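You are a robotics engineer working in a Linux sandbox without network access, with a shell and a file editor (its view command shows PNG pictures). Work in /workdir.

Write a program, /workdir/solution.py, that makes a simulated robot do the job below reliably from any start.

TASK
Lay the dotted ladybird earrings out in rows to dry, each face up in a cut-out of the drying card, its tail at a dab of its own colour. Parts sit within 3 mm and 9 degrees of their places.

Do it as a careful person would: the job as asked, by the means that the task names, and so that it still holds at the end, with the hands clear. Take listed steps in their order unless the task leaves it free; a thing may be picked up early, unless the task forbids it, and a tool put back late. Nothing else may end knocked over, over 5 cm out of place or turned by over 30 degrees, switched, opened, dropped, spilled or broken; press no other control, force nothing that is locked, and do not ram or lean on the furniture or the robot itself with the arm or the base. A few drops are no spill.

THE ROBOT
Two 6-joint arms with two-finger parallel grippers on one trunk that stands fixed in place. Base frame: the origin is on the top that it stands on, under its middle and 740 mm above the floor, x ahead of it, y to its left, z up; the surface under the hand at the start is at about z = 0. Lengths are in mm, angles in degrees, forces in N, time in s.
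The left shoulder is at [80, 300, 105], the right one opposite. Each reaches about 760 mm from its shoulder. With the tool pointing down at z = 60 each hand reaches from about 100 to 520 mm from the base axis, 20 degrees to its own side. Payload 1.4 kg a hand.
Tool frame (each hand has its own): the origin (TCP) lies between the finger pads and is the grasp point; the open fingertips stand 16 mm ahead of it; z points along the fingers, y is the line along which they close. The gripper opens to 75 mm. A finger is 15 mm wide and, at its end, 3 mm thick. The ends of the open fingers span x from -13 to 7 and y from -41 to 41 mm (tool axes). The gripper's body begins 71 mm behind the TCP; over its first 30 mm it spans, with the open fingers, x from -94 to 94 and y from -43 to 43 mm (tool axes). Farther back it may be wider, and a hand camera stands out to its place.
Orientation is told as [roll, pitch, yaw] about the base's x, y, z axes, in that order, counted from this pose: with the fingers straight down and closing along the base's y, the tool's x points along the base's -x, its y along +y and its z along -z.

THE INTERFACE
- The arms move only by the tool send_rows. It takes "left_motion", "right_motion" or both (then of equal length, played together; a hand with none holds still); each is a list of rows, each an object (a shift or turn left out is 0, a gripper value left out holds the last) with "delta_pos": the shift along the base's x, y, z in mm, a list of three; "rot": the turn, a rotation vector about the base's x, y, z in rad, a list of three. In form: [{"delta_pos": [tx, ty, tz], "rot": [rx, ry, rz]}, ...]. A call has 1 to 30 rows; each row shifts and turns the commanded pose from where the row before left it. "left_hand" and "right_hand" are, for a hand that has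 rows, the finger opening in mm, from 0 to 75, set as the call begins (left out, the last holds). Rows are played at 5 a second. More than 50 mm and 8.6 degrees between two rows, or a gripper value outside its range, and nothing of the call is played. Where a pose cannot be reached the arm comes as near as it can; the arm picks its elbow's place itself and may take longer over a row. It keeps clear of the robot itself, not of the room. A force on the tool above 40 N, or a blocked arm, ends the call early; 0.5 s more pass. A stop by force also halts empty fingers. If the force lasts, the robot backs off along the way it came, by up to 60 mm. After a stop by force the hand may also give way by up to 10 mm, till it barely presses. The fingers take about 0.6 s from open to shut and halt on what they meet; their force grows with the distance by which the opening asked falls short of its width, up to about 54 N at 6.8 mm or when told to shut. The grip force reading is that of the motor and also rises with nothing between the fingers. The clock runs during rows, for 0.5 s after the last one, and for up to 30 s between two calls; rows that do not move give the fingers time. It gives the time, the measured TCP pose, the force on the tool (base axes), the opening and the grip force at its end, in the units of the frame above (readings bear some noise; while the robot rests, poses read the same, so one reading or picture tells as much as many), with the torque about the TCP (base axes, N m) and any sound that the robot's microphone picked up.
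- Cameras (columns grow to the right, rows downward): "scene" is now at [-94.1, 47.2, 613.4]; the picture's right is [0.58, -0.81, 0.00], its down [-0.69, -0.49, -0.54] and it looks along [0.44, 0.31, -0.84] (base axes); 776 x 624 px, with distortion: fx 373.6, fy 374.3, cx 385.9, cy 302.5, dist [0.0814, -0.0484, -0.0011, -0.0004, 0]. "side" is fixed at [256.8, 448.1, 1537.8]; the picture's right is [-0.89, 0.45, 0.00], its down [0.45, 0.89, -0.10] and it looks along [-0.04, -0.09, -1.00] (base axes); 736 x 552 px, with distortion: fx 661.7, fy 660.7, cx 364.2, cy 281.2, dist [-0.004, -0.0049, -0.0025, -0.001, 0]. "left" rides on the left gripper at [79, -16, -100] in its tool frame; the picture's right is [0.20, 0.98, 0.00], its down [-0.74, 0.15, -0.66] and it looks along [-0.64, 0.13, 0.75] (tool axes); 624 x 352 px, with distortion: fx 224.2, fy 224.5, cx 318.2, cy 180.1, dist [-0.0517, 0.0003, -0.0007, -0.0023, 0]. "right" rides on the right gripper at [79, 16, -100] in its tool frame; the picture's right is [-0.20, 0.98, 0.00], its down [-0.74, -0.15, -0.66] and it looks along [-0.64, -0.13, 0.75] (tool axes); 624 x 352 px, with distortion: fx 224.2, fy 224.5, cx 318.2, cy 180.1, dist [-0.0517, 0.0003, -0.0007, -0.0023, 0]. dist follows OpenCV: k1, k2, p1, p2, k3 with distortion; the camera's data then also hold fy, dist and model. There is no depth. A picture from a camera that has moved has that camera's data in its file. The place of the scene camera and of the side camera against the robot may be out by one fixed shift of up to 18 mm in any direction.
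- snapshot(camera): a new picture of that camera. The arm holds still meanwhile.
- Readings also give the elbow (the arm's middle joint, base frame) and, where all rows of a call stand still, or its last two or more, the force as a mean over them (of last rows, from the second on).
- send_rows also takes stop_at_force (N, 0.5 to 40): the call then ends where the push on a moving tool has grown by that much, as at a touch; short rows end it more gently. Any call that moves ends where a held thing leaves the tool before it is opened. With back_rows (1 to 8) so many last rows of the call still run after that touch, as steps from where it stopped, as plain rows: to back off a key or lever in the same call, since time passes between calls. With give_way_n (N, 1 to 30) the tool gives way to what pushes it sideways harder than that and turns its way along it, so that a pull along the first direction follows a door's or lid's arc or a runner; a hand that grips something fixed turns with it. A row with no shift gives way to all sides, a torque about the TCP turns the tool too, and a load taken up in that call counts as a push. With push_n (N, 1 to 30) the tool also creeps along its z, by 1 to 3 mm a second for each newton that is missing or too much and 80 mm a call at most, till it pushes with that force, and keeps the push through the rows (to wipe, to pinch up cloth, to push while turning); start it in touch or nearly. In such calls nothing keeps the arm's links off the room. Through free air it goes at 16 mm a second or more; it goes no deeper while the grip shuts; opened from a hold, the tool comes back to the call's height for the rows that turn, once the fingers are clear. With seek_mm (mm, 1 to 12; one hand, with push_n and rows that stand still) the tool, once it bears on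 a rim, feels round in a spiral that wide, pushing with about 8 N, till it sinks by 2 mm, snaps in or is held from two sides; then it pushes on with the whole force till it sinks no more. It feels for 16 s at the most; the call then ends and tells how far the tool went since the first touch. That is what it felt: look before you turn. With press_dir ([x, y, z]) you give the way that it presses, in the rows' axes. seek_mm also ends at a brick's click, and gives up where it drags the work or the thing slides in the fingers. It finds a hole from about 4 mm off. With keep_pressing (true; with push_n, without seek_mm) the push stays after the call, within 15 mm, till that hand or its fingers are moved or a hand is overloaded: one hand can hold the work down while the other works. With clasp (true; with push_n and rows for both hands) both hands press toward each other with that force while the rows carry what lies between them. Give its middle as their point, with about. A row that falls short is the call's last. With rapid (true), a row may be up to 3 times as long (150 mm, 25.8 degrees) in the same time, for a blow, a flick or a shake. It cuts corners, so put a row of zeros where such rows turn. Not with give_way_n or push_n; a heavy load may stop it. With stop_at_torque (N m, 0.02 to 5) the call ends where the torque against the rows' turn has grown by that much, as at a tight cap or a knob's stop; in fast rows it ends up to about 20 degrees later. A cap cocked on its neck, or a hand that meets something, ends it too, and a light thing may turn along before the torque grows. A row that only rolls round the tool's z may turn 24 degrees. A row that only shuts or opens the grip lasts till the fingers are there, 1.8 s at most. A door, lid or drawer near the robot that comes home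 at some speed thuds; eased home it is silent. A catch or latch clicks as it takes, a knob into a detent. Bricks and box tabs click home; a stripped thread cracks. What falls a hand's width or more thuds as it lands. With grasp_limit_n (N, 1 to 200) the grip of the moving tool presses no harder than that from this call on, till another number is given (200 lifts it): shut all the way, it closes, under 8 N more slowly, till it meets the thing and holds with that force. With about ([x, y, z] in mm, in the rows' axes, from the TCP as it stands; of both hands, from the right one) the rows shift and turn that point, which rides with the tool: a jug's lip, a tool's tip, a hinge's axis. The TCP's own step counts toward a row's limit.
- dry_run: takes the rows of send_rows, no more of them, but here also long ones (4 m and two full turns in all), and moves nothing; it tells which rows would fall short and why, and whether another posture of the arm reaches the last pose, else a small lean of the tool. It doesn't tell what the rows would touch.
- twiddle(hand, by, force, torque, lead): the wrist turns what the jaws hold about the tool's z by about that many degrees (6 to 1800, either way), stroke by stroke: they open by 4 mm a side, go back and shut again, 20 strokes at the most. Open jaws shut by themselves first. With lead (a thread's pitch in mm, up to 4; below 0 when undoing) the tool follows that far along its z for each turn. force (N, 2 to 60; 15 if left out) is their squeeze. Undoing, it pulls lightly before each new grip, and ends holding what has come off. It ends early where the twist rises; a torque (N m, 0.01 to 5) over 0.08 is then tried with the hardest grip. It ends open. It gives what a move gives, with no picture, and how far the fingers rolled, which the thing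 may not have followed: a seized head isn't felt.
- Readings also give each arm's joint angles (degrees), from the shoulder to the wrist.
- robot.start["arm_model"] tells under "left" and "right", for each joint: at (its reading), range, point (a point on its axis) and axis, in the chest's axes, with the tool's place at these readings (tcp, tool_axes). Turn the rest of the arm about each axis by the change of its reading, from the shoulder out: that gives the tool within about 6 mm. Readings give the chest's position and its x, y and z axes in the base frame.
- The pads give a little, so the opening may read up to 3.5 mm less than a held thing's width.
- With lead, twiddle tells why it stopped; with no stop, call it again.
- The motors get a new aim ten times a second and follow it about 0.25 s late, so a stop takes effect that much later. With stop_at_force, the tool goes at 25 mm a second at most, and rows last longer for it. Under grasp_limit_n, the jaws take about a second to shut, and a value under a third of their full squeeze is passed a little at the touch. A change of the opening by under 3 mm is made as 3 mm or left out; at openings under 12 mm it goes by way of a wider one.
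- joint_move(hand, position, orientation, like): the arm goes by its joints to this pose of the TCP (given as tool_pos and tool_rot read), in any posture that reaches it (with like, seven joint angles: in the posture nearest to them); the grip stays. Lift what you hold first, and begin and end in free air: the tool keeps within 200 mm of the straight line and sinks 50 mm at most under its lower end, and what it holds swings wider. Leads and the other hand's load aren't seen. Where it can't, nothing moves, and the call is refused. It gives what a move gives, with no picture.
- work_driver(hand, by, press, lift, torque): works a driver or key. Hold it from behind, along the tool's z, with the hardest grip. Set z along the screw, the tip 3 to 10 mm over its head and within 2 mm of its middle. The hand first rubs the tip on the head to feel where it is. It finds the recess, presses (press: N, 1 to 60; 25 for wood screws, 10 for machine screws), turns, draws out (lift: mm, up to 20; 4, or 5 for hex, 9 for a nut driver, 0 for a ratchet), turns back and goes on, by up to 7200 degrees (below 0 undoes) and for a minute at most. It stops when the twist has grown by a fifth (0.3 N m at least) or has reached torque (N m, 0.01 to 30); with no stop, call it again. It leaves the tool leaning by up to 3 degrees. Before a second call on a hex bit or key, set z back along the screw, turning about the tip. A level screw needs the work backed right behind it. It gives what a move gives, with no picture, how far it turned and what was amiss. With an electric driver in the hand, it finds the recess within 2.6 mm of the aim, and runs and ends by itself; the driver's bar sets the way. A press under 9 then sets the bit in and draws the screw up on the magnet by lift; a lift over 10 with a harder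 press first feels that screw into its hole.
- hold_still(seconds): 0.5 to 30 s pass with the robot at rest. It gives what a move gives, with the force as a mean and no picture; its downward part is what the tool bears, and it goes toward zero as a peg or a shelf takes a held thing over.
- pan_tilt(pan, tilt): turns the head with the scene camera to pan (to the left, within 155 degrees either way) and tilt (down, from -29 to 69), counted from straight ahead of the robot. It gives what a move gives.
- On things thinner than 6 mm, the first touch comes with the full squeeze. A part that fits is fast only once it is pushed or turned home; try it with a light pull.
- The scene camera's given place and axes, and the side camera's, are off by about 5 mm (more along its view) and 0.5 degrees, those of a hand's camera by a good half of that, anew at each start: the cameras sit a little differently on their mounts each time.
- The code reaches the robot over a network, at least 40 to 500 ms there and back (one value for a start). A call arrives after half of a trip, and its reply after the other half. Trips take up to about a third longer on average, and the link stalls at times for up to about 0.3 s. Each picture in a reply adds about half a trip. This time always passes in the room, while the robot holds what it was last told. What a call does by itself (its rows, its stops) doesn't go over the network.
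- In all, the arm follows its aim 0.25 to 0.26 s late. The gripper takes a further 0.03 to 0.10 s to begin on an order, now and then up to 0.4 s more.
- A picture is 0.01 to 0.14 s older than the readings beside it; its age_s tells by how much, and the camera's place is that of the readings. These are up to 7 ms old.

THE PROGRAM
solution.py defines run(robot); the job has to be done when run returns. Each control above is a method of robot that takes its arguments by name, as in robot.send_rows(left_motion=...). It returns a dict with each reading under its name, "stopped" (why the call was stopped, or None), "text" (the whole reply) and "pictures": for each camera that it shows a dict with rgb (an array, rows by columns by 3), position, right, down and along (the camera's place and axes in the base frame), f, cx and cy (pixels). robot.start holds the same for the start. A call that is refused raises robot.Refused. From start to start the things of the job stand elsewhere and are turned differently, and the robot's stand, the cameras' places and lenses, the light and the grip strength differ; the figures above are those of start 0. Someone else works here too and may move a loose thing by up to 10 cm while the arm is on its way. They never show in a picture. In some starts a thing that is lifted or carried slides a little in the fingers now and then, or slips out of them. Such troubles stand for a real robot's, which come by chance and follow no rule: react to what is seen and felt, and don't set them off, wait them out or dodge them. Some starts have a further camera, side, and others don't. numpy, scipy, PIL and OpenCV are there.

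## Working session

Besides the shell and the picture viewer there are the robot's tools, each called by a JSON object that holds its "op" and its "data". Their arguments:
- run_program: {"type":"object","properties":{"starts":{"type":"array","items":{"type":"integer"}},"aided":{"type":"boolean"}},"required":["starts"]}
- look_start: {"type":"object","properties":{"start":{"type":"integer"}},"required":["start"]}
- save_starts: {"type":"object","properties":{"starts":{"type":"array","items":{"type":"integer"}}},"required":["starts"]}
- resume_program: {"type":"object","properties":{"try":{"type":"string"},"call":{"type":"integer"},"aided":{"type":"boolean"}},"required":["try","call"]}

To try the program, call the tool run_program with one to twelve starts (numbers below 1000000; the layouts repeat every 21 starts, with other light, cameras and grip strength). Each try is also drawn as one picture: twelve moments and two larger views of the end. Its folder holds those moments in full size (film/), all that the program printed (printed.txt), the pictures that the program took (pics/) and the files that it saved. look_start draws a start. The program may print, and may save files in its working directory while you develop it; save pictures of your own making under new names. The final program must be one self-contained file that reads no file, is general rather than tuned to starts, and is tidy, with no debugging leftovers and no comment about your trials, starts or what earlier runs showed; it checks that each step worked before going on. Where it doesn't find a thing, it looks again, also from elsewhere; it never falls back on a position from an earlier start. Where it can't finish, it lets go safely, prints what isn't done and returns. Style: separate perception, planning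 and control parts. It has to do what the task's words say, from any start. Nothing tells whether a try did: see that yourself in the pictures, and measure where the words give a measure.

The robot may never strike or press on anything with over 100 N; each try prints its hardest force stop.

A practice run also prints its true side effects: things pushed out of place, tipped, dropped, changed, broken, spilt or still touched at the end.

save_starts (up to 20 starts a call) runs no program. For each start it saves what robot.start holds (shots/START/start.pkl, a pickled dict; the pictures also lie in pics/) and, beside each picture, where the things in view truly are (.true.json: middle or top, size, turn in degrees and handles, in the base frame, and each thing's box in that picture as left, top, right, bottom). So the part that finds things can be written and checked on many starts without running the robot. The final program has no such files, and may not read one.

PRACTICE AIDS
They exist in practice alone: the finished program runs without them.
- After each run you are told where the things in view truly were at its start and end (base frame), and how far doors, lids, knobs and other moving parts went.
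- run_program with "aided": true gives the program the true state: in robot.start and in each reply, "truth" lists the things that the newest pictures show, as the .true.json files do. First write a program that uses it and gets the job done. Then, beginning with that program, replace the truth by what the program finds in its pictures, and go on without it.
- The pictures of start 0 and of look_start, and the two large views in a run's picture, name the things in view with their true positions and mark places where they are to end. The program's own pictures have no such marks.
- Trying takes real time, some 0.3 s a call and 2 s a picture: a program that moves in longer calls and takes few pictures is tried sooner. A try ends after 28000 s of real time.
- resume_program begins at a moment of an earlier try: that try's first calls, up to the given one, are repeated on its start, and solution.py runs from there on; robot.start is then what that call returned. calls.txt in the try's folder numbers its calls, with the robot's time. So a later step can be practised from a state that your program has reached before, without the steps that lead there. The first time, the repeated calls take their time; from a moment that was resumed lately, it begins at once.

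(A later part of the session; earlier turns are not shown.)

View /workdir/dev/a.png

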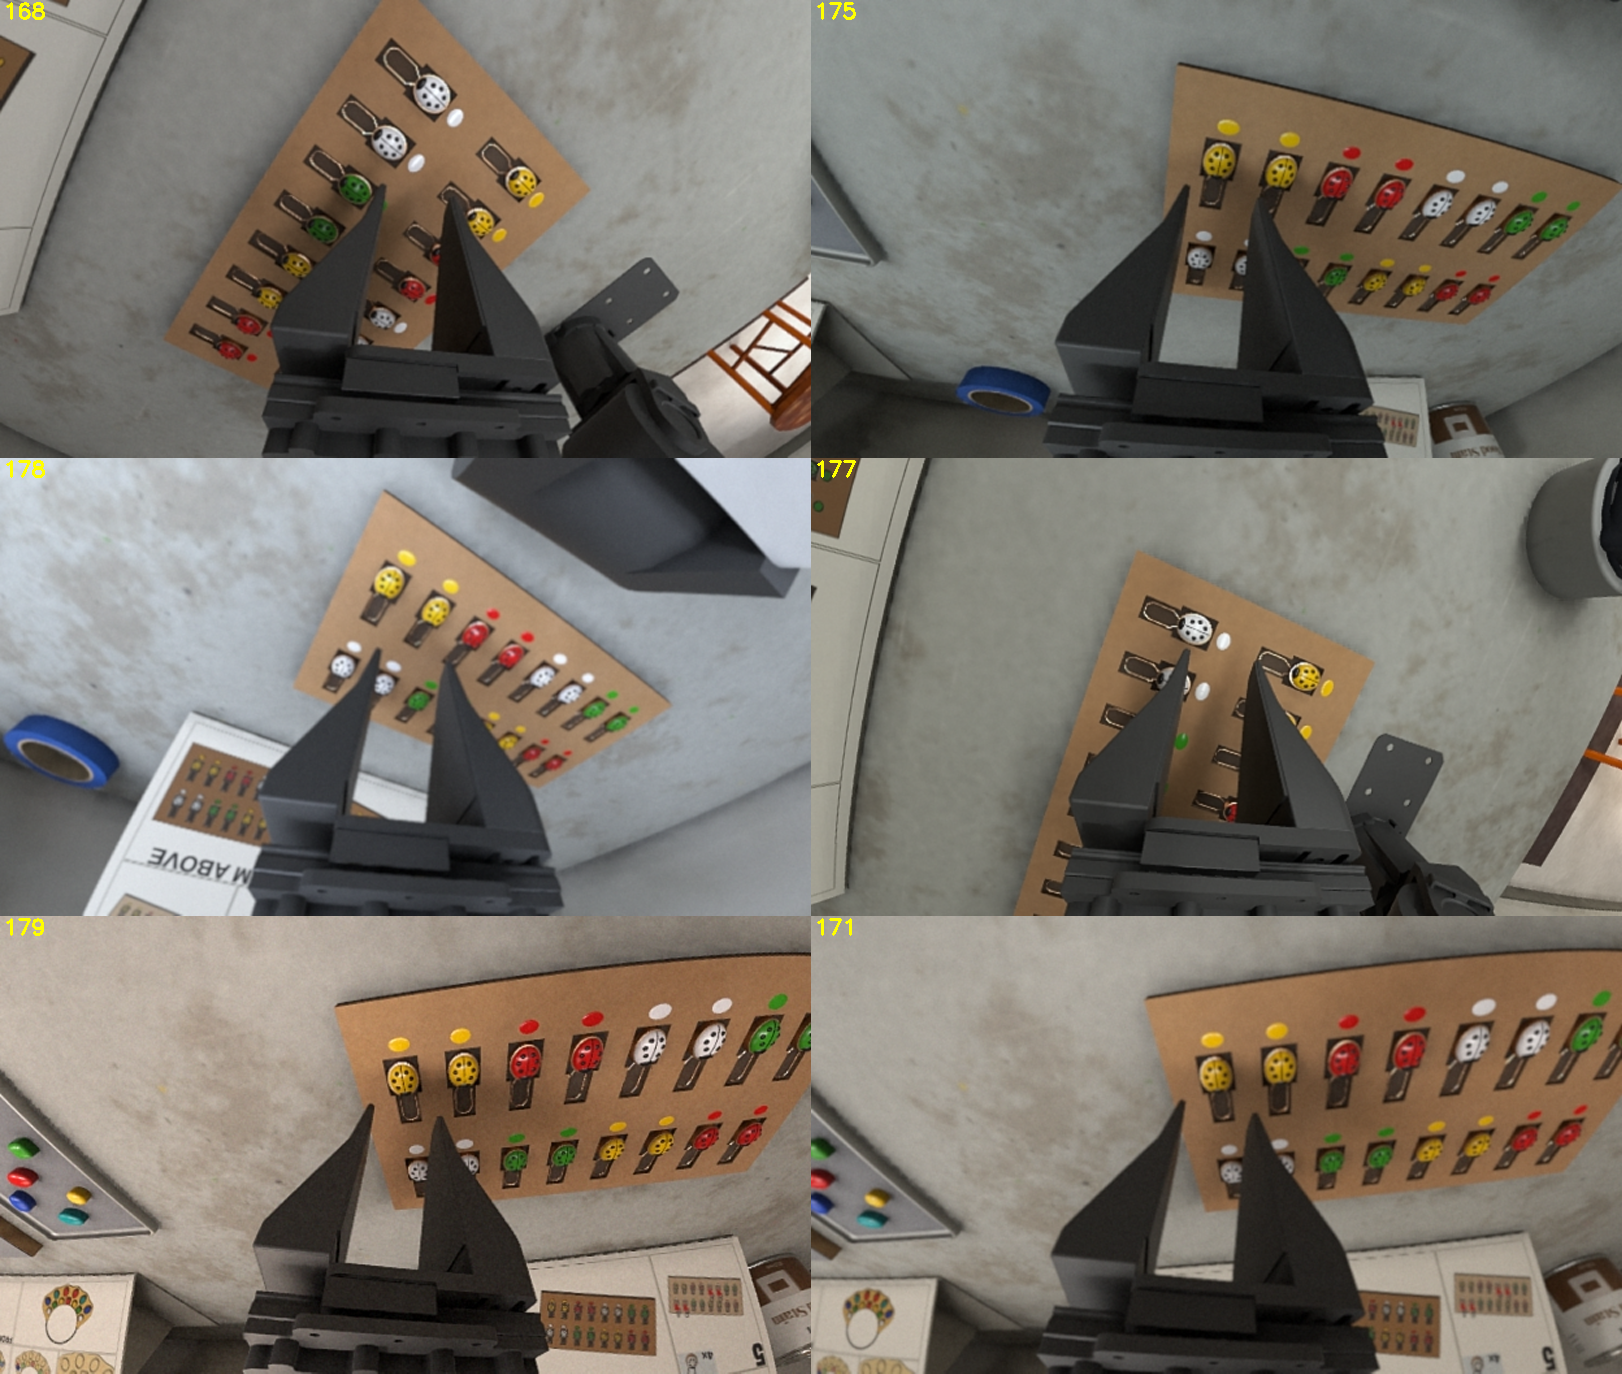

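```bash
cd /workdir; cat > dev/ends3.py <<'E'
import sys, glob, cv2, numpy as np
def pics(s,pat): return sorted(glob.glob(f'runs/031_start{s}/pics/*_{pat}.png'),key=lambda f:int(f.split('/')[-1].split('_')[0]))
def tile(f,w=520,h=293):
    t=cv2.resize(cv2.imread(f),(w,h),interpolation=cv2.INTER_AREA);cv2.putText(t,f.split('start')[1].replace('pics/','').replace('film/',''),(3,16),0,.55,(0,255,255),2);return t
T=[tile(f) for f in pics(168,'left')[-9:-3]]
T+=[tile(f) for f in sorted(glob.glob('runs/031_start170/film/*'))[:3]]
hand=sorted(pics(170,'left')+pics(170,'right'),key=lambda f:int(f.split('/')[-1].split('_')[0]))
print([f.split('/')[-1] for f in hand[:30]]); print([f.split('/')[-1] for f in pics(170,'scene')])
T+=[tile(f) for f in pics(170,'scene')[1:7]]
cv2.imwrite('dev/a.png',np.vstack([np.hstack(T[i:i+3]) for i in range(0,len(T),3)]))
E
python3 dev/ends3.py; sed -n 1,70p runs/031_start170/calls.txt | tr '\n' ';'; for s in 168 169 170 171 172 173 174 175 176 177 178 179; do cut -d' ' -f4- runs/031_start$s/calls.txt | sort | uniq -c | tr '\n' ';'; echo; done
```

```text
['000_left.png', '000_right.png', '026_left.png', '030_left.png', '034_left.png', '037_left.png', '041_left.png', '045_left.png', '049_left.png', '052_left.png', '056_left.png', '060_left.png', '080_left.png', '084_left.png', '087_left.png', '091_left.png', '094_left.png', '098_left.png', '101_left.png', '105_left.png', '108_left.png', '127_left.png', '145_right.png', '148_right.png', '151_right.png', '155_right.png', '158_right.png', '161_right.png', '165_right.png', '168_right.png']
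['000_scene.png', '014_scene.png', '016_scene.png', '018_scene.png', '070_scene.png', '072_scene.png', '074_scene.png', '117_scene.png', '119_scene.png', '121_scene.png', '134_scene.png', '136_scene.png', '138_scene.png', '185_scene.png', '187_scene.png', '189_scene.png', '355_scene.png', '357_scene.png', '359_scene.png', '374_scene.png', '376_scene.png', '378_scene.png', '421_scene.png', '423_scene.png', '425_scene.png', '601_scene.png', '603_scene.png', '605_scene.png', '746_scene.png', '748_scene.png', '750_scene.png']
1 3.3 s send_rows;2 5.5 s send_rows;3 11.1 s send_rows;4 12.5 s joint_move;5 15.8 s send_rows;6 18.0 s send_rows;7 23.6 s send_rows;8 25.0 s joint_move;9 26.8 s pan_tilt;10 27.1 s snapshot;11 29.1 s pan_tilt;12 29.4 s snapshot;13 31.4 s pan_tilt;14 31.7 s snapshot;15 36.8 s joint_move;16 42.2 s send_rows;17 42.6 s dry_run;18 48.4 s send_rows;19 48.7 s snapshot;20 49.5 s dry_run;21 54.5 s send_rows;22 54.8 s snapshot;23 55.6 s dry_run;24 59.6 s send_rows;25 59.9 s snapshot;26 60.5 s dry_run;27 64.1 s send_rows;28 64.4 s snapshot;29 65.0 s dry_run;30 69.0 s send_rows;31 69.2 s snapshot;32 69.9 s dry_run;33 76.5 s send_rows;34 76.7 s snapshot;35 77.3 s dry_run;36 81.9 s send_rows;37 82.2 s snapshot;38 82.8 s dry_run;39 86.3 s send_rows;40 86.6 s snapshot;41 87.2 s dry_run;42 91.7 s send_rows;43 91.9 s snapshot;44 92.5 s dry_run;45 96.7 s send_rows;46 97.0 s snapshot;47 97.7 s dry_run;48 104.5 s send_rows;49 105.5 s send_rows;50 111.1 s send_rows;51 112.4 s joint_move;52 114.9 s pan_tilt;53 115.1 s snapshot;54 117.2 s pan_tilt;55 117.4 s snapshot;56 119.5 s pan_tilt;57 119.7 s snapshot;58 124.2 s joint_move;59 129.6 s send_rows;60 130.0 s dry_run;61 135.4 s send_rows;62 135.7 s snapshot;63 136.4 s dry_run;64 140.8 s send_rows;65 141.1 s snapshot;66 141.8 s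 dry_run;67 145.6 s send_rows;68 145.8 s snapshot;69 146.5 s dry_run;70 150.1 s send_rows;    121 dry_run;      6 joint_move;      6 pan_tilt;    323 send_rows;    196 snapshot;
    142 dry_run;     16 joint_move;     21 pan_tilt;    347 send_rows;    223 snapshot;
    147 dry_run;     20 joint_move;     30 pan_tilt;    368 send_rows;    249 snapshot;
    157 dry_run;     18 joint_move;     27 pan_tilt;    366 send_rows;    231 snapshot;
    176 dry_run;     20 joint_move;     27 pan_tilt;    421 send_rows;    271 snapshot;
    139 dry_run;     18 joint_move;     27 pan_tilt;    368 send_rows;    259 snapshot;
    174 dry_run;     18 joint_move;     24 pan_tilt;    430 send_rows;    252 snapshot;
    128 dry_run;      8 joint_move;     12 pan_tilt;    309 send_rows;    185 snapshot;
    132 dry_run;     14 joint_move;     18 pan_tilt;    315 send_rows;    202 snapshot;
    124 dry_run;      6 joint_move;      6 pan_tilt;    309 send_rows;    188 snapshot;
    134 dry_run;      6 joint_move;      6 pan_tilt;    326 send_rows;    191 snapshot;
    148 dry_run;     16 joint_move;     21 pan_tilt;    348 send_rows;    221 snapshot;
```

View /workdir/dev/a.png

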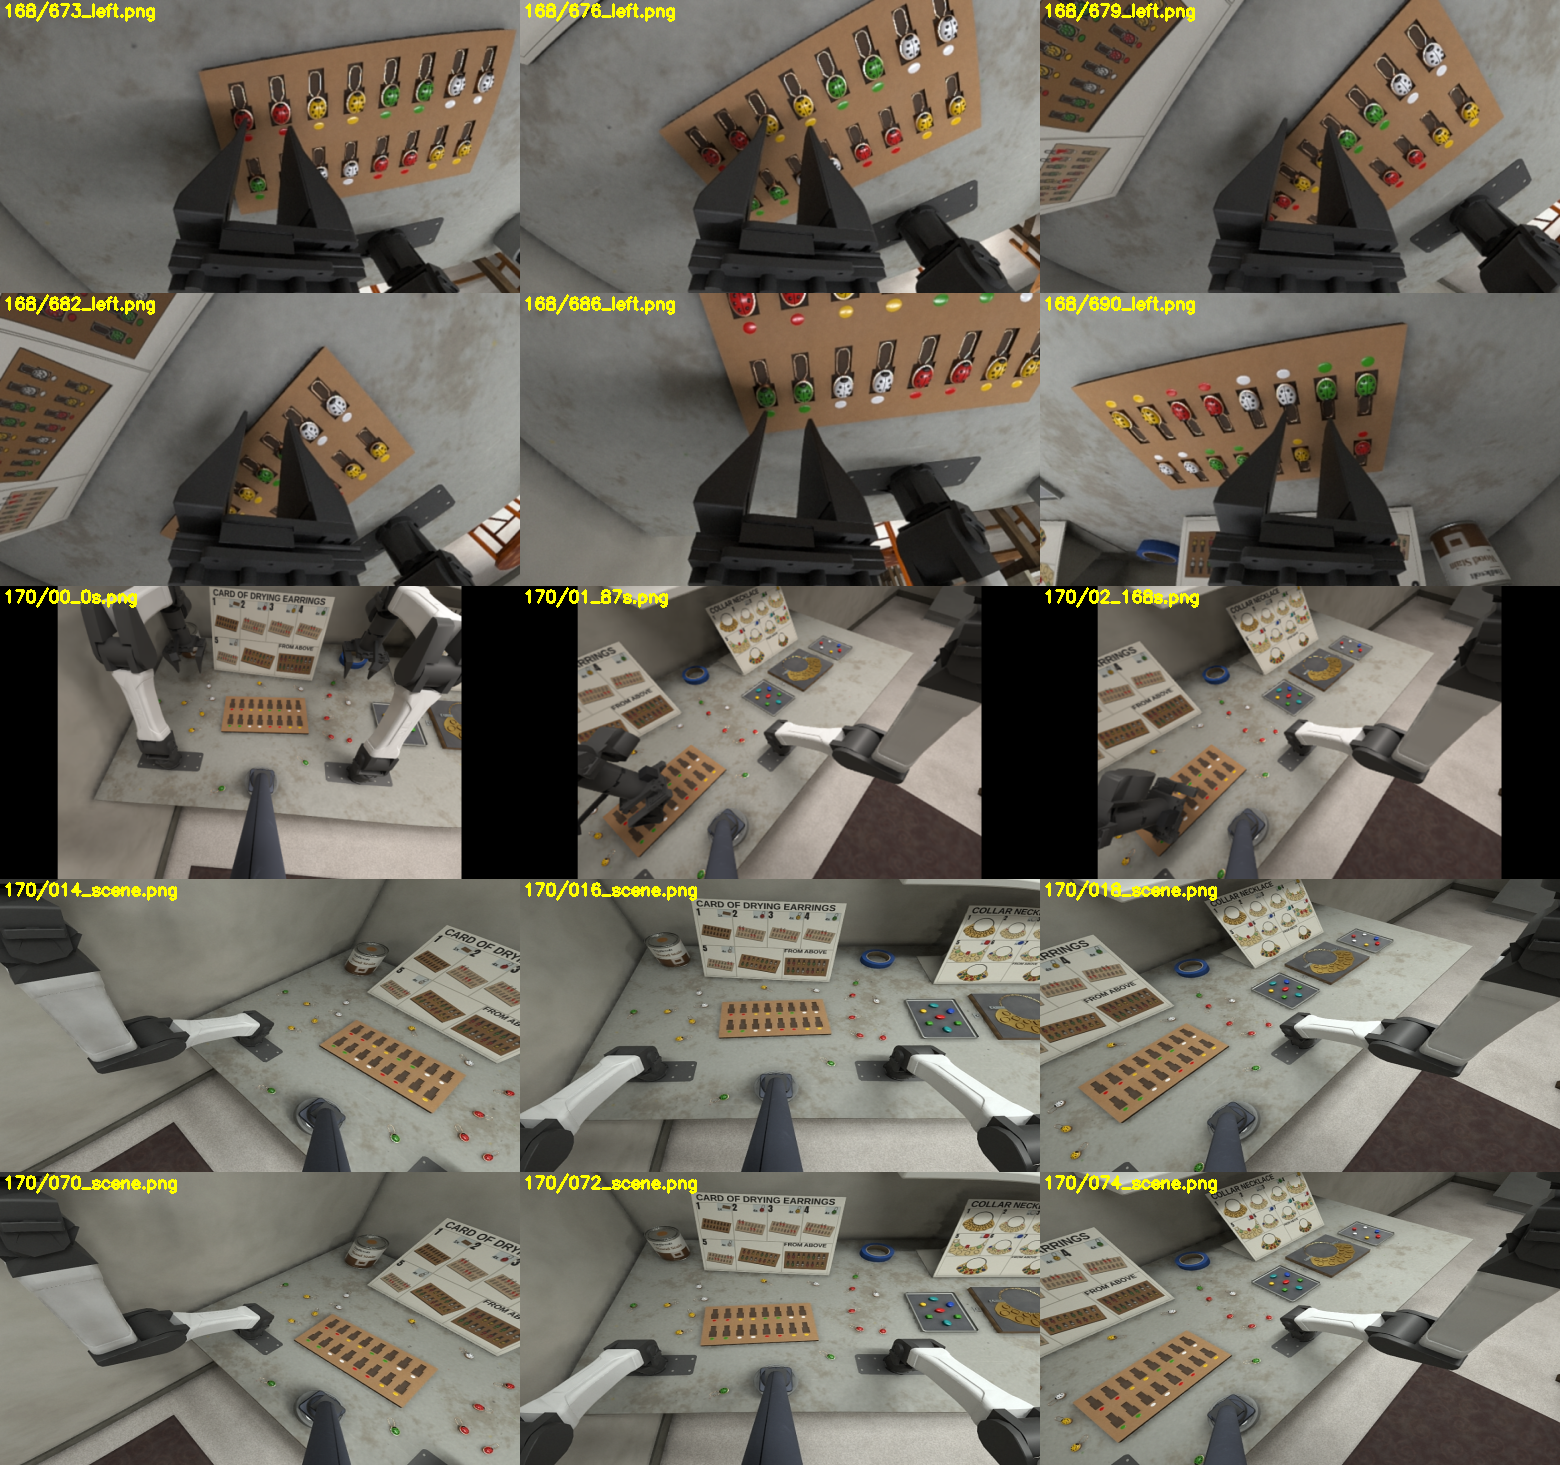

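```bash
cd /workdir; cmp solution.py runs/031_start168/solution.py && echo same_as_run; grep -n -i "open(\|pickle\|truth\|imwrite\|imread\|trace\|debug\|TODO\|start [0-9]\|earlier run\|trial \|time\.sleep" solution.py; grep -n "print(" solution.py; awk 'length>120' solution.py | wc -l; grep -n "^# [A-Z]" solution.py; sed -n '/^# Control/,$p' solution.py | wc -l
```

```text
same_as_run
1155:    def reopen(self, slot):
2047:            self.scene.reopen(slot)
2171:                scene.reopen(other)
2211:            print("Not done: no earring was seated at these dabs:", ", ".join(missing))
2213:            print("All earrings lie in their cut-outs.")
2222:        print("Stopped early:", repr(trouble))
0
22:# Geometry: poses, cameras and the arm's kinematics
267:# The robot's own bulk. Capsules are (one end, other end, radius), spheres (x, y, z, radius).
308:# Perception: the hand in its own camera
310:# Cross-sections of a finger in the tool frame: z, far x, near x, thickness.
367:# Perception: the card
369:# Card frame: origin in the middle of its top face, x from the dabs toward the hooks, z up.
503:# The log ratio of each dab's colour to the card's, at its deepest and when paled by glare.
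543:# Perception: the earrings
545:# Earring frame: origin in the middle of the body's underside, x toward the hook, z up.
739:# Perception: the table and what stands on it
884:# Perception: where the hands and the cameras truly are
994:# Perception: what is known of the scene
1202:# Planning
1595:# Control
1824:# The job
630
```

```bash
cd /workdir; cat src/70_job.py
```

```text
# ======================================================================================
# The job
# ======================================================================================

class Job:
    """Takes the earrings to the card colour by colour, checking each step."""

    HEAD_POSES = ((50, 58), (0, 60), (-50, 58))
    VIEW_HEIGHTS = ((45.0, 80.0, 130.0), (120.0, 80.0, 170.0))
    PICK_TOLERANCE = np.r_[1.5, 1.5, 3.0, rad([2, 2, 2.5])]
    SEAT_TOLERANCE = np.r_[0.4, 0.4, 1.5, rad([2.5, 2.5, 1.0])]
    DRIFT = pose(place=(0.45, 0.0, 0.0))      # of an earring from the fingers to its rest, in the tool frame
    RELEASE = pose(place=(-0.3, 0.0, DROP))   # from a seat; a round tail slides in, but a hook would catch
    MOST_TURNS, MOST_HANDLINGS = 150, 10

    def __init__(self, robot):
        self.robot = robot
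        self.arms = [Arm(robot, hand) for hand in ("left", "right")]
        self.scene = Scene()
        self.planner = Planner(self.scene, self.arms)
        self.turns = 0

    # ---- looking -----------------------------------------------------------------------

    def scene_picture(self, data):
        """A picture from the scene camera, with its true pose and what the robot hides in it."""
        picture = Picture(data)
        picture.pose = self.scene.head.camera(picture.read_pose)
        capsules = [MAST] + [capsule for arm in self.arms for capsule in arm_capsules(arm.kinematics, arm.links)]
        picture.hidden = robot_cover(picture.pose, capsules, [arm.kinematics.base for arm in self.arms])
        self.scene.balance(picture, "scene")
        return picture

    def look_round(self):
        """Scene pictures of the whole table, from which the card's place is brought up to date."""
        for shift in (0, 20, -20):
            pictures = []
            for pan, tilt in self.HEAD_POSES:
                self.robot.pan_tilt(pan=pan + shift, tilt=tilt)
                pictures.append(self.scene_picture(self.robot.snapshot(camera="scene")["pictures"]["scene"]))
            if self.scene.find_card(pictures):
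                return pictures
        raise Setback("the card isn't to be seen")

    def survey(self, extra=()):
        for arm in self.arms:
            self.park(arm)
        self.scene.survey(self.look_round(), extra)

    def look(self, arm):
        picture = arm.look()
        self.scene.balance(picture, arm.hand)
        return picture

    def look_at(self, place, heights, slope=None, most_risk=BARRED):
        """Bring a hand's camera over a place; returns that arm and its picture."""
        (_, tool, risk), arm = min(((self.planner.view(arm, place, heights, slope), arm) for arm in self.arms),
                                   key=lambda entry: entry[0][0])
        if not risk < most_risk:
            raise Unreachable("there is no safe view of that place")
        if arm.parked or not arm.calibrated:
            self.use(arm)
            tool = self.planner.view(arm, place, heights, slope)[1]
        self.go(arm, tool)
        return arm, self.look(arm)

    def inspect(self, earring):
        """See how an earring lies, and strike it off the list if it is seated or isn't there."""
        for heights in self.VIEW_HEIGHTS:
            _, picture = self.look_at(earring.place[:3, 3], heights)
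            slot = self.scene.slot_under(earring)
            if slot is not None and self.scene.is_seated(picture, self.card_in(picture), slot):
                self.scene.loose.remove(earring)
                self.scene.filled[slot] = True
                return
            if self.scene.find_earring(picture, earring):
                return
        self.scene.loose.remove(earring)
        self.scene.false_spots.append(earring.place)
        self.scene.scan(picture, earring.place[:3, 3])

    def card_in(self, picture, held=None):
        """The card's pose in a hand's picture, where it has to be near its last place."""
        before, card = self.scene.card, self.scene.track_card(picture, held)
        if card is None or not same_place(before, card):
            raise Setback("the card has been moved")
        return card

    # ---- moving ------------------------------------------------------------------------

    def reach(self, arm, links, opening):
        """Go along a clear way to these link angles."""
        for least_rounds in (0, 3, 6):
            path = self.planner.route(arm, links, opening, least_rounds)
            if path is not None:
                with suppress(Unreachable):
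                    return arm.follow(path, opening if arm.held is None else None, rehearse=True)
        self.planner.avoid(arm, links)
        raise Unreachable("no clear way was found")

    def go(self, arm, tool, opening=OPEN):
        self.reach(arm, arm.model.solve(tool), opening)

    def rise(self, arm):
        """Lift the fingertips clear of the work."""
        height = apply(arm.tool, TIP[None])[0, 2]
        if height < HOVER - 3:
            arm.slide(raised(arm.tool, HOVER + CARD_TOP / 2 - height))

    def park(self, arm):
        for tries_left in (2, 1, 0):
            try:
                if not arm.parked:
                    self.rise(arm)
                    self.reach(arm, HOME, OPEN)
                    arm.park()
            except Setback:
                self.planner.avoid(arm, arm.links)
                if not tries_left:
                    raise

    def use(self, arm):
        """Make this the working arm, with the other one out of its way."""
        if arm.parked and not all(each.parked for each in self.arms):
            self.survey()
        for _ in range(3):
            if not arm.calibrated:
                self.calibrate(arm)
        if not arm.calibrated:
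            raise Setback(f"the {arm.hand} hand's place can't be told from the card")
        if arm.parked:
            arm.unpark()

    def calibrate(self, arm):
        """Learn where a hand truly is from views of the card, which has to lie still meanwhile."""
        card, views, pictures = self.scene.card, [], []
        arm.model.adopt(ArmModel.USUAL)
        if arm.parked:
            arm.unpark()
        for tool in self.planner.card_views(arm, 11):
            try:
                self.go(arm, tool, WIDE_OPEN)
            except Unreachable:
                continue
            pictures.append(self.look(arm))
            seen = self.scene.sight_card(pictures[-1], search=len(views) < 3)
            if seen is not None:
                views.append((arm.read, arm.command, seen))
                arm.model.calibrate(views, card)
        steady = len(views) >= 6
        if steady:
            fingertips = find_fingertips(pictures, arm.model.mount, arm.opening)
            steady = np.sort(arm.model.calibrate(views, card, fingertips))[-2] < 3
        self.survey()
        arm.calibrated = steady and same_place(card, self.scene.card)

    # ---- handling ----------------------------------------------------------------------

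    def come_over(self, arm, earring, grasp):
        """Bring the fingers over an earring for this grasp; returns whether it lies as planned for."""
        planned = earring.place
        self.go(arm, raised(planned @ grasp, HOVER))
        if not self.scene.find_earring(self.look(arm), earring):
            self.planner.avoid(arm, arm.links, 3)
        return earring.checked and same_place(planned, earring.place, 10, rad(8))

    def come_down(self, arm, place, grasp):
        """Rest the fingertips at a grasp of an earring's place; returns how much higher the table is felt."""
        arm.slide(raised(place @ grasp, 4), rehearse=True)
        arm.settle(lambda: (inverse(grasp), raised(place, 4)), self.PICK_TOLERANCE, 6)
        arm.touch_down(place @ grasp)
        return arm.miss(arm.links, inverse(grasp), place)[2]

    def pick(self, arm, earring, grasp):
        """Close the fingers on the earring below them and lift it."""
        place, lead = earring.place, np.eye(4)
        for play in (3.0, 4.0):
            aim = place @ lead
            place = raised(place, self.come_down(arm, aim, grasp))
            picture = self.look(arm)
            fit = fit_lying(picture, place, earring.colour, 5, rad([-8, -4, 0, 4, 8]))
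            if fit is not None:
                place = picture.pose @ fit.seen
            elif place[2, 3] > earring.place[2, 3] + 5:
                raise Setback("the fingers don't come down beside the earring")
            if np.all(np.abs(arm.miss(arm.links, inverse(grasp), place)[:2]) < play):
                break
            lead = flat_pose(*-0.6 * arm.miss(arm.links, inverse(grasp), aim)[:2], 0.0)
            arm.slide(raised(arm.tool, 4))
        else:
            raise Setback("the fingers don't come to the earring's middle")
        held = inverse(arm.tool) @ place
        held[1, 3] = 0.0
        arm.set_fingers(0.0)
        arm.held = held
        if not 12 < arm.opening < 25:
            raise Setback("the fingers didn't close on the earring")
        arm.slide(raised(arm.tool, HOVER))
        held = fit_held(self.look(arm), arm.model.mount, arm.held, earring.colour)
        if held is not None:
            arm.held = held

    def drag(self, arm, earring, grip, spot):
        """Draw the earring below the fingers toward a spot by its hook."""
        arm.set_fingers(0.0)
        self.come_down(arm, earring.place, grip)
        arm.scrape((spot - earring.place)[:2, 3])
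        earring.place = spot
        self.rise(arm)

    def seat(self, arm, earring, slot):
        """Line the held earring up over its cut-out, let it drop in and check how it lies."""
        def aim():
            picture = self.look(arm)
            held = fit_held(picture, arm.model.mount, arm.held, earring.colour)
            if held is None or not same_place(inverse(arm.held) @ held, np.eye(4), 1.2, rad(5)):
                raise Setback("the earring has slid in the fingers")
            if not same_place(inverse(arm.held) @ held, np.eye(4), 0.75, rad(2.7)):
                arm.held = held
            return self.DRIFT @ arm.held, self.card_in(picture, arm.tool @ arm.held) @ SEATS[slot] @ self.RELEASE

        self.go(arm, raised(self.scene.card @ SEATS[slot] @ inverse(arm.held), DROP + 22))
        arm.slide(raised(aim()[1] @ inverse(arm.held), 1.0), rehearse=True)
        if arm.settle(aim, self.SEAT_TOLERANCE, 14) > 2:
            self.scene.reopen(slot)
            raise Setback("the earring doesn't come to its cut-out")
        self.let_go(arm, earring)
        self.scene.sightings[slot].clear()
        picture = self.look(arm)
        if self.scene.is_seated(picture, self.card_in(picture), slot):
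            self.scene.loose.remove(earring)
            self.scene.filled[slot] = True

    def put_down(self, arm, earring, spot):
        tool = spot @ inverse(arm.held)
        self.go(arm, raised(tool, HOVER))
        arm.slide(raised(tool, 4), rehearse=True)
        arm.touch_down(tool)
        self.let_go(arm, earring)

    def let_go(self, arm, earring):
        earring.place, earring.checked = self.scene.resting(arm.tool @ arm.held), False
        arm.held = None
        arm.set_fingers(OPEN)
        arm.slide(raised(arm.tool, HOVER))

    def handle(self, earring):
        """Take one step with this earring: look at it, or move it toward its cut-out."""
        if not earring.checked:
            return self.inspect(earring)
        transfer = self.planner.transfer(earring)
        if transfer is None:
            earring.handled = self.MOST_HANDLINGS
        elif transfer.arm.parked:
            self.use(transfer.arm)
        elif self.come_over(transfer.arm, earring, transfer.grasp):
            earring.handled, earring.checked = earring.handled + 1, False
            self.carry_out(transfer, earring)

    def carry_out(self, transfer, earring):
        if transfer.dragged:
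            return self.drag(transfer.arm, earring, transfer.grasp, transfer.spot)
        self.pick(transfer.arm, earring, transfer.grasp)
        if transfer.slot is None:
            self.put_down(transfer.arm, earring, transfer.spot)
        else:
            self.seat(transfer.arm, earring, transfer.slot)

    def empty_hand(self, arm, earring):
        """Put down what a hand holds, on a free part of the table if that can be reached."""
        for _ in range(3):
            if arm.held is None or arm.opening < 12:
                break
            with suppress(Setback):
                self.rise(arm)
                self.reach(arm, HOME, OPEN)
                self.look_round()
            try:
                self.put_down(arm, earring, self.planner.resting_spot(arm, earring, arm.held))
            except Setback:
                self.planner.avoid(arm, arm.links)
        if arm.held is not None:
            with suppress(Setback):
                self.let_go(arm, earring)

    def attempt(self, step, *arguments, earring=None):
        """Take a step; after a setback, empty the hand and, unless a move was merely left out, look round anew."""
        try:
            step(*arguments)
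        except (Setback, self.robot.Refused) as setback:
            if earring is not None:
                earring.handled += 1
            harmless = isinstance(setback, Unreachable)
            for arm in (arm for arm in self.arms if not arm.parked):
                if not harmless:
                    self.planner.avoid(arm, arm.links, 12 if isinstance(setback, Halted) else 2)
                self.empty_hand(arm, earring)
                with suppress(Setback):
                    self.rise(arm)
            if harmless:
                return
            self.survey()
        self.turns += 1

    # ---- the whole ---------------------------------------------------------------------

    def candidates(self, colour):
        return [earring for earring in self.scene.loose
                if earring.colour == colour and earring.handled < self.MOST_HANDLINGS]

    def search(self, colour):
        """Look for a missing earring with the scene camera, then with the hands."""
        self.survey()
        for points in self.planner.lookouts():
            while len(points) and not self.candidates(colour):
                place = self.planner.next_lookout(points)
                distances = np.linalg.norm(points - place, axis=1)
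                done = distances < 30
                with suppress(Unreachable):
                    arm, picture = self.look_at(place, self.VIEW_HEIGHTS[1], most_risk=14)
                    self.scene.scan(picture, place)
                    done |= (distances < 125) & self.planner.in_sight(arm, picture.pose, points)
                points = points[~done]

    def lay_out(self, colour):
        """Fill the cut-outs of one colour."""
        searches = 0
        while self.scene.open_slots(colour).size and self.turns < self.MOST_TURNS:
            earring = min(self.candidates(colour), key=self.planner.urgency, default=None)
            seen = sum(each.checked and each.colour == colour for each in self.scene.loose)
            if earring is not None:
                self.attempt(self.handle, earring, earring=earring)
            elif searches < 2 and seen < self.scene.open_slots(colour).size:
                searches += 1
                self.attempt(self.search, colour)
            else:
                return

    def check_slots(self, slot, due):
        """Look at a filled cut-out and its due neighbours from a new side; strike off those that prove
        open or have now been seen from two sides."""
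        scene = self.scene
        near = [other for other in due if apart(SEATS[other], SEATS[slot]) < 50]
        middle = (scene.card @ SEATS[near])[:, :3, 3].mean(0)
        _, picture = self.look_at(middle, self.VIEW_HEIGHTS[0], scene.new_slope(slot))
        card = self.card_in(picture)
        for other in near:
            if not scene.is_seated(picture, card, other):
                scene.reopen(other)
            if not scene.filled[other] or scene.parallax(other)[0] > 0.4:
                due.remove(other)

    def check_card(self):
        """Look again at every filled cut-out; only views from two sides show a hook that rests on the edge."""
        due = list(np.flatnonzero(self.scene.filled))
        for slot in np.repeat(due, 3):
            if slot in due:
                self.attempt(self.check_slots, slot, due)

    def work(self):
        """Survey the table, lay the colours out in turn and go over the card until it is complete."""
        first = self.scene_picture(self.robot.start["pictures"]["scene"])
        for arm in self.arms:
            arm.glide(np.r_[arm.links[0], HOME[1:]], OPEN)
            arm.glide(HOME)
            arm.park()
        self.survey([first])
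        self.attempt(self.use, min(self.arms, key=lambda arm: apart(pose(place=arm.kinematics.base), self.scene.card)))
        for _ in range(3):
            for earring in self.scene.loose:
                earring.handled = min(earring.handled, self.MOST_HANDLINGS - 4)
            for colour in range(len(COLOURS)):
                self.lay_out(colour)
            self.check_card()
            if self.scene.filled.all():
                break

    def stand_down(self):
        """Put down what a hand still holds and take the hands clear, as far as that can be done."""
        for arm in self.arms:
            with suppress(Setback, self.robot.Refused):
                if arm.held is not None:
                    self.empty_hand(arm, Earring(arm.tool @ arm.held, 0))
                self.park(arm)

    def report(self):
        missing = [COLOURS[dab] if dab >= 0 else "unknown" for dab in self.scene.dabs[~self.scene.filled]]
        if missing:
            print("Not done: no earring was seated at these dabs:", ", ".join(missing))
        else:
            print("All earrings lie in their cut-outs.")


def run(robot):
    """Do the job; whatever stops it, end with empty hands and tell what is left undone."""
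    job = Job(robot)
    try:
        job.work()
    except Exception as trouble:
        print("Stopped early:", repr(trouble))
    job.stand_down()
    job.report()
```

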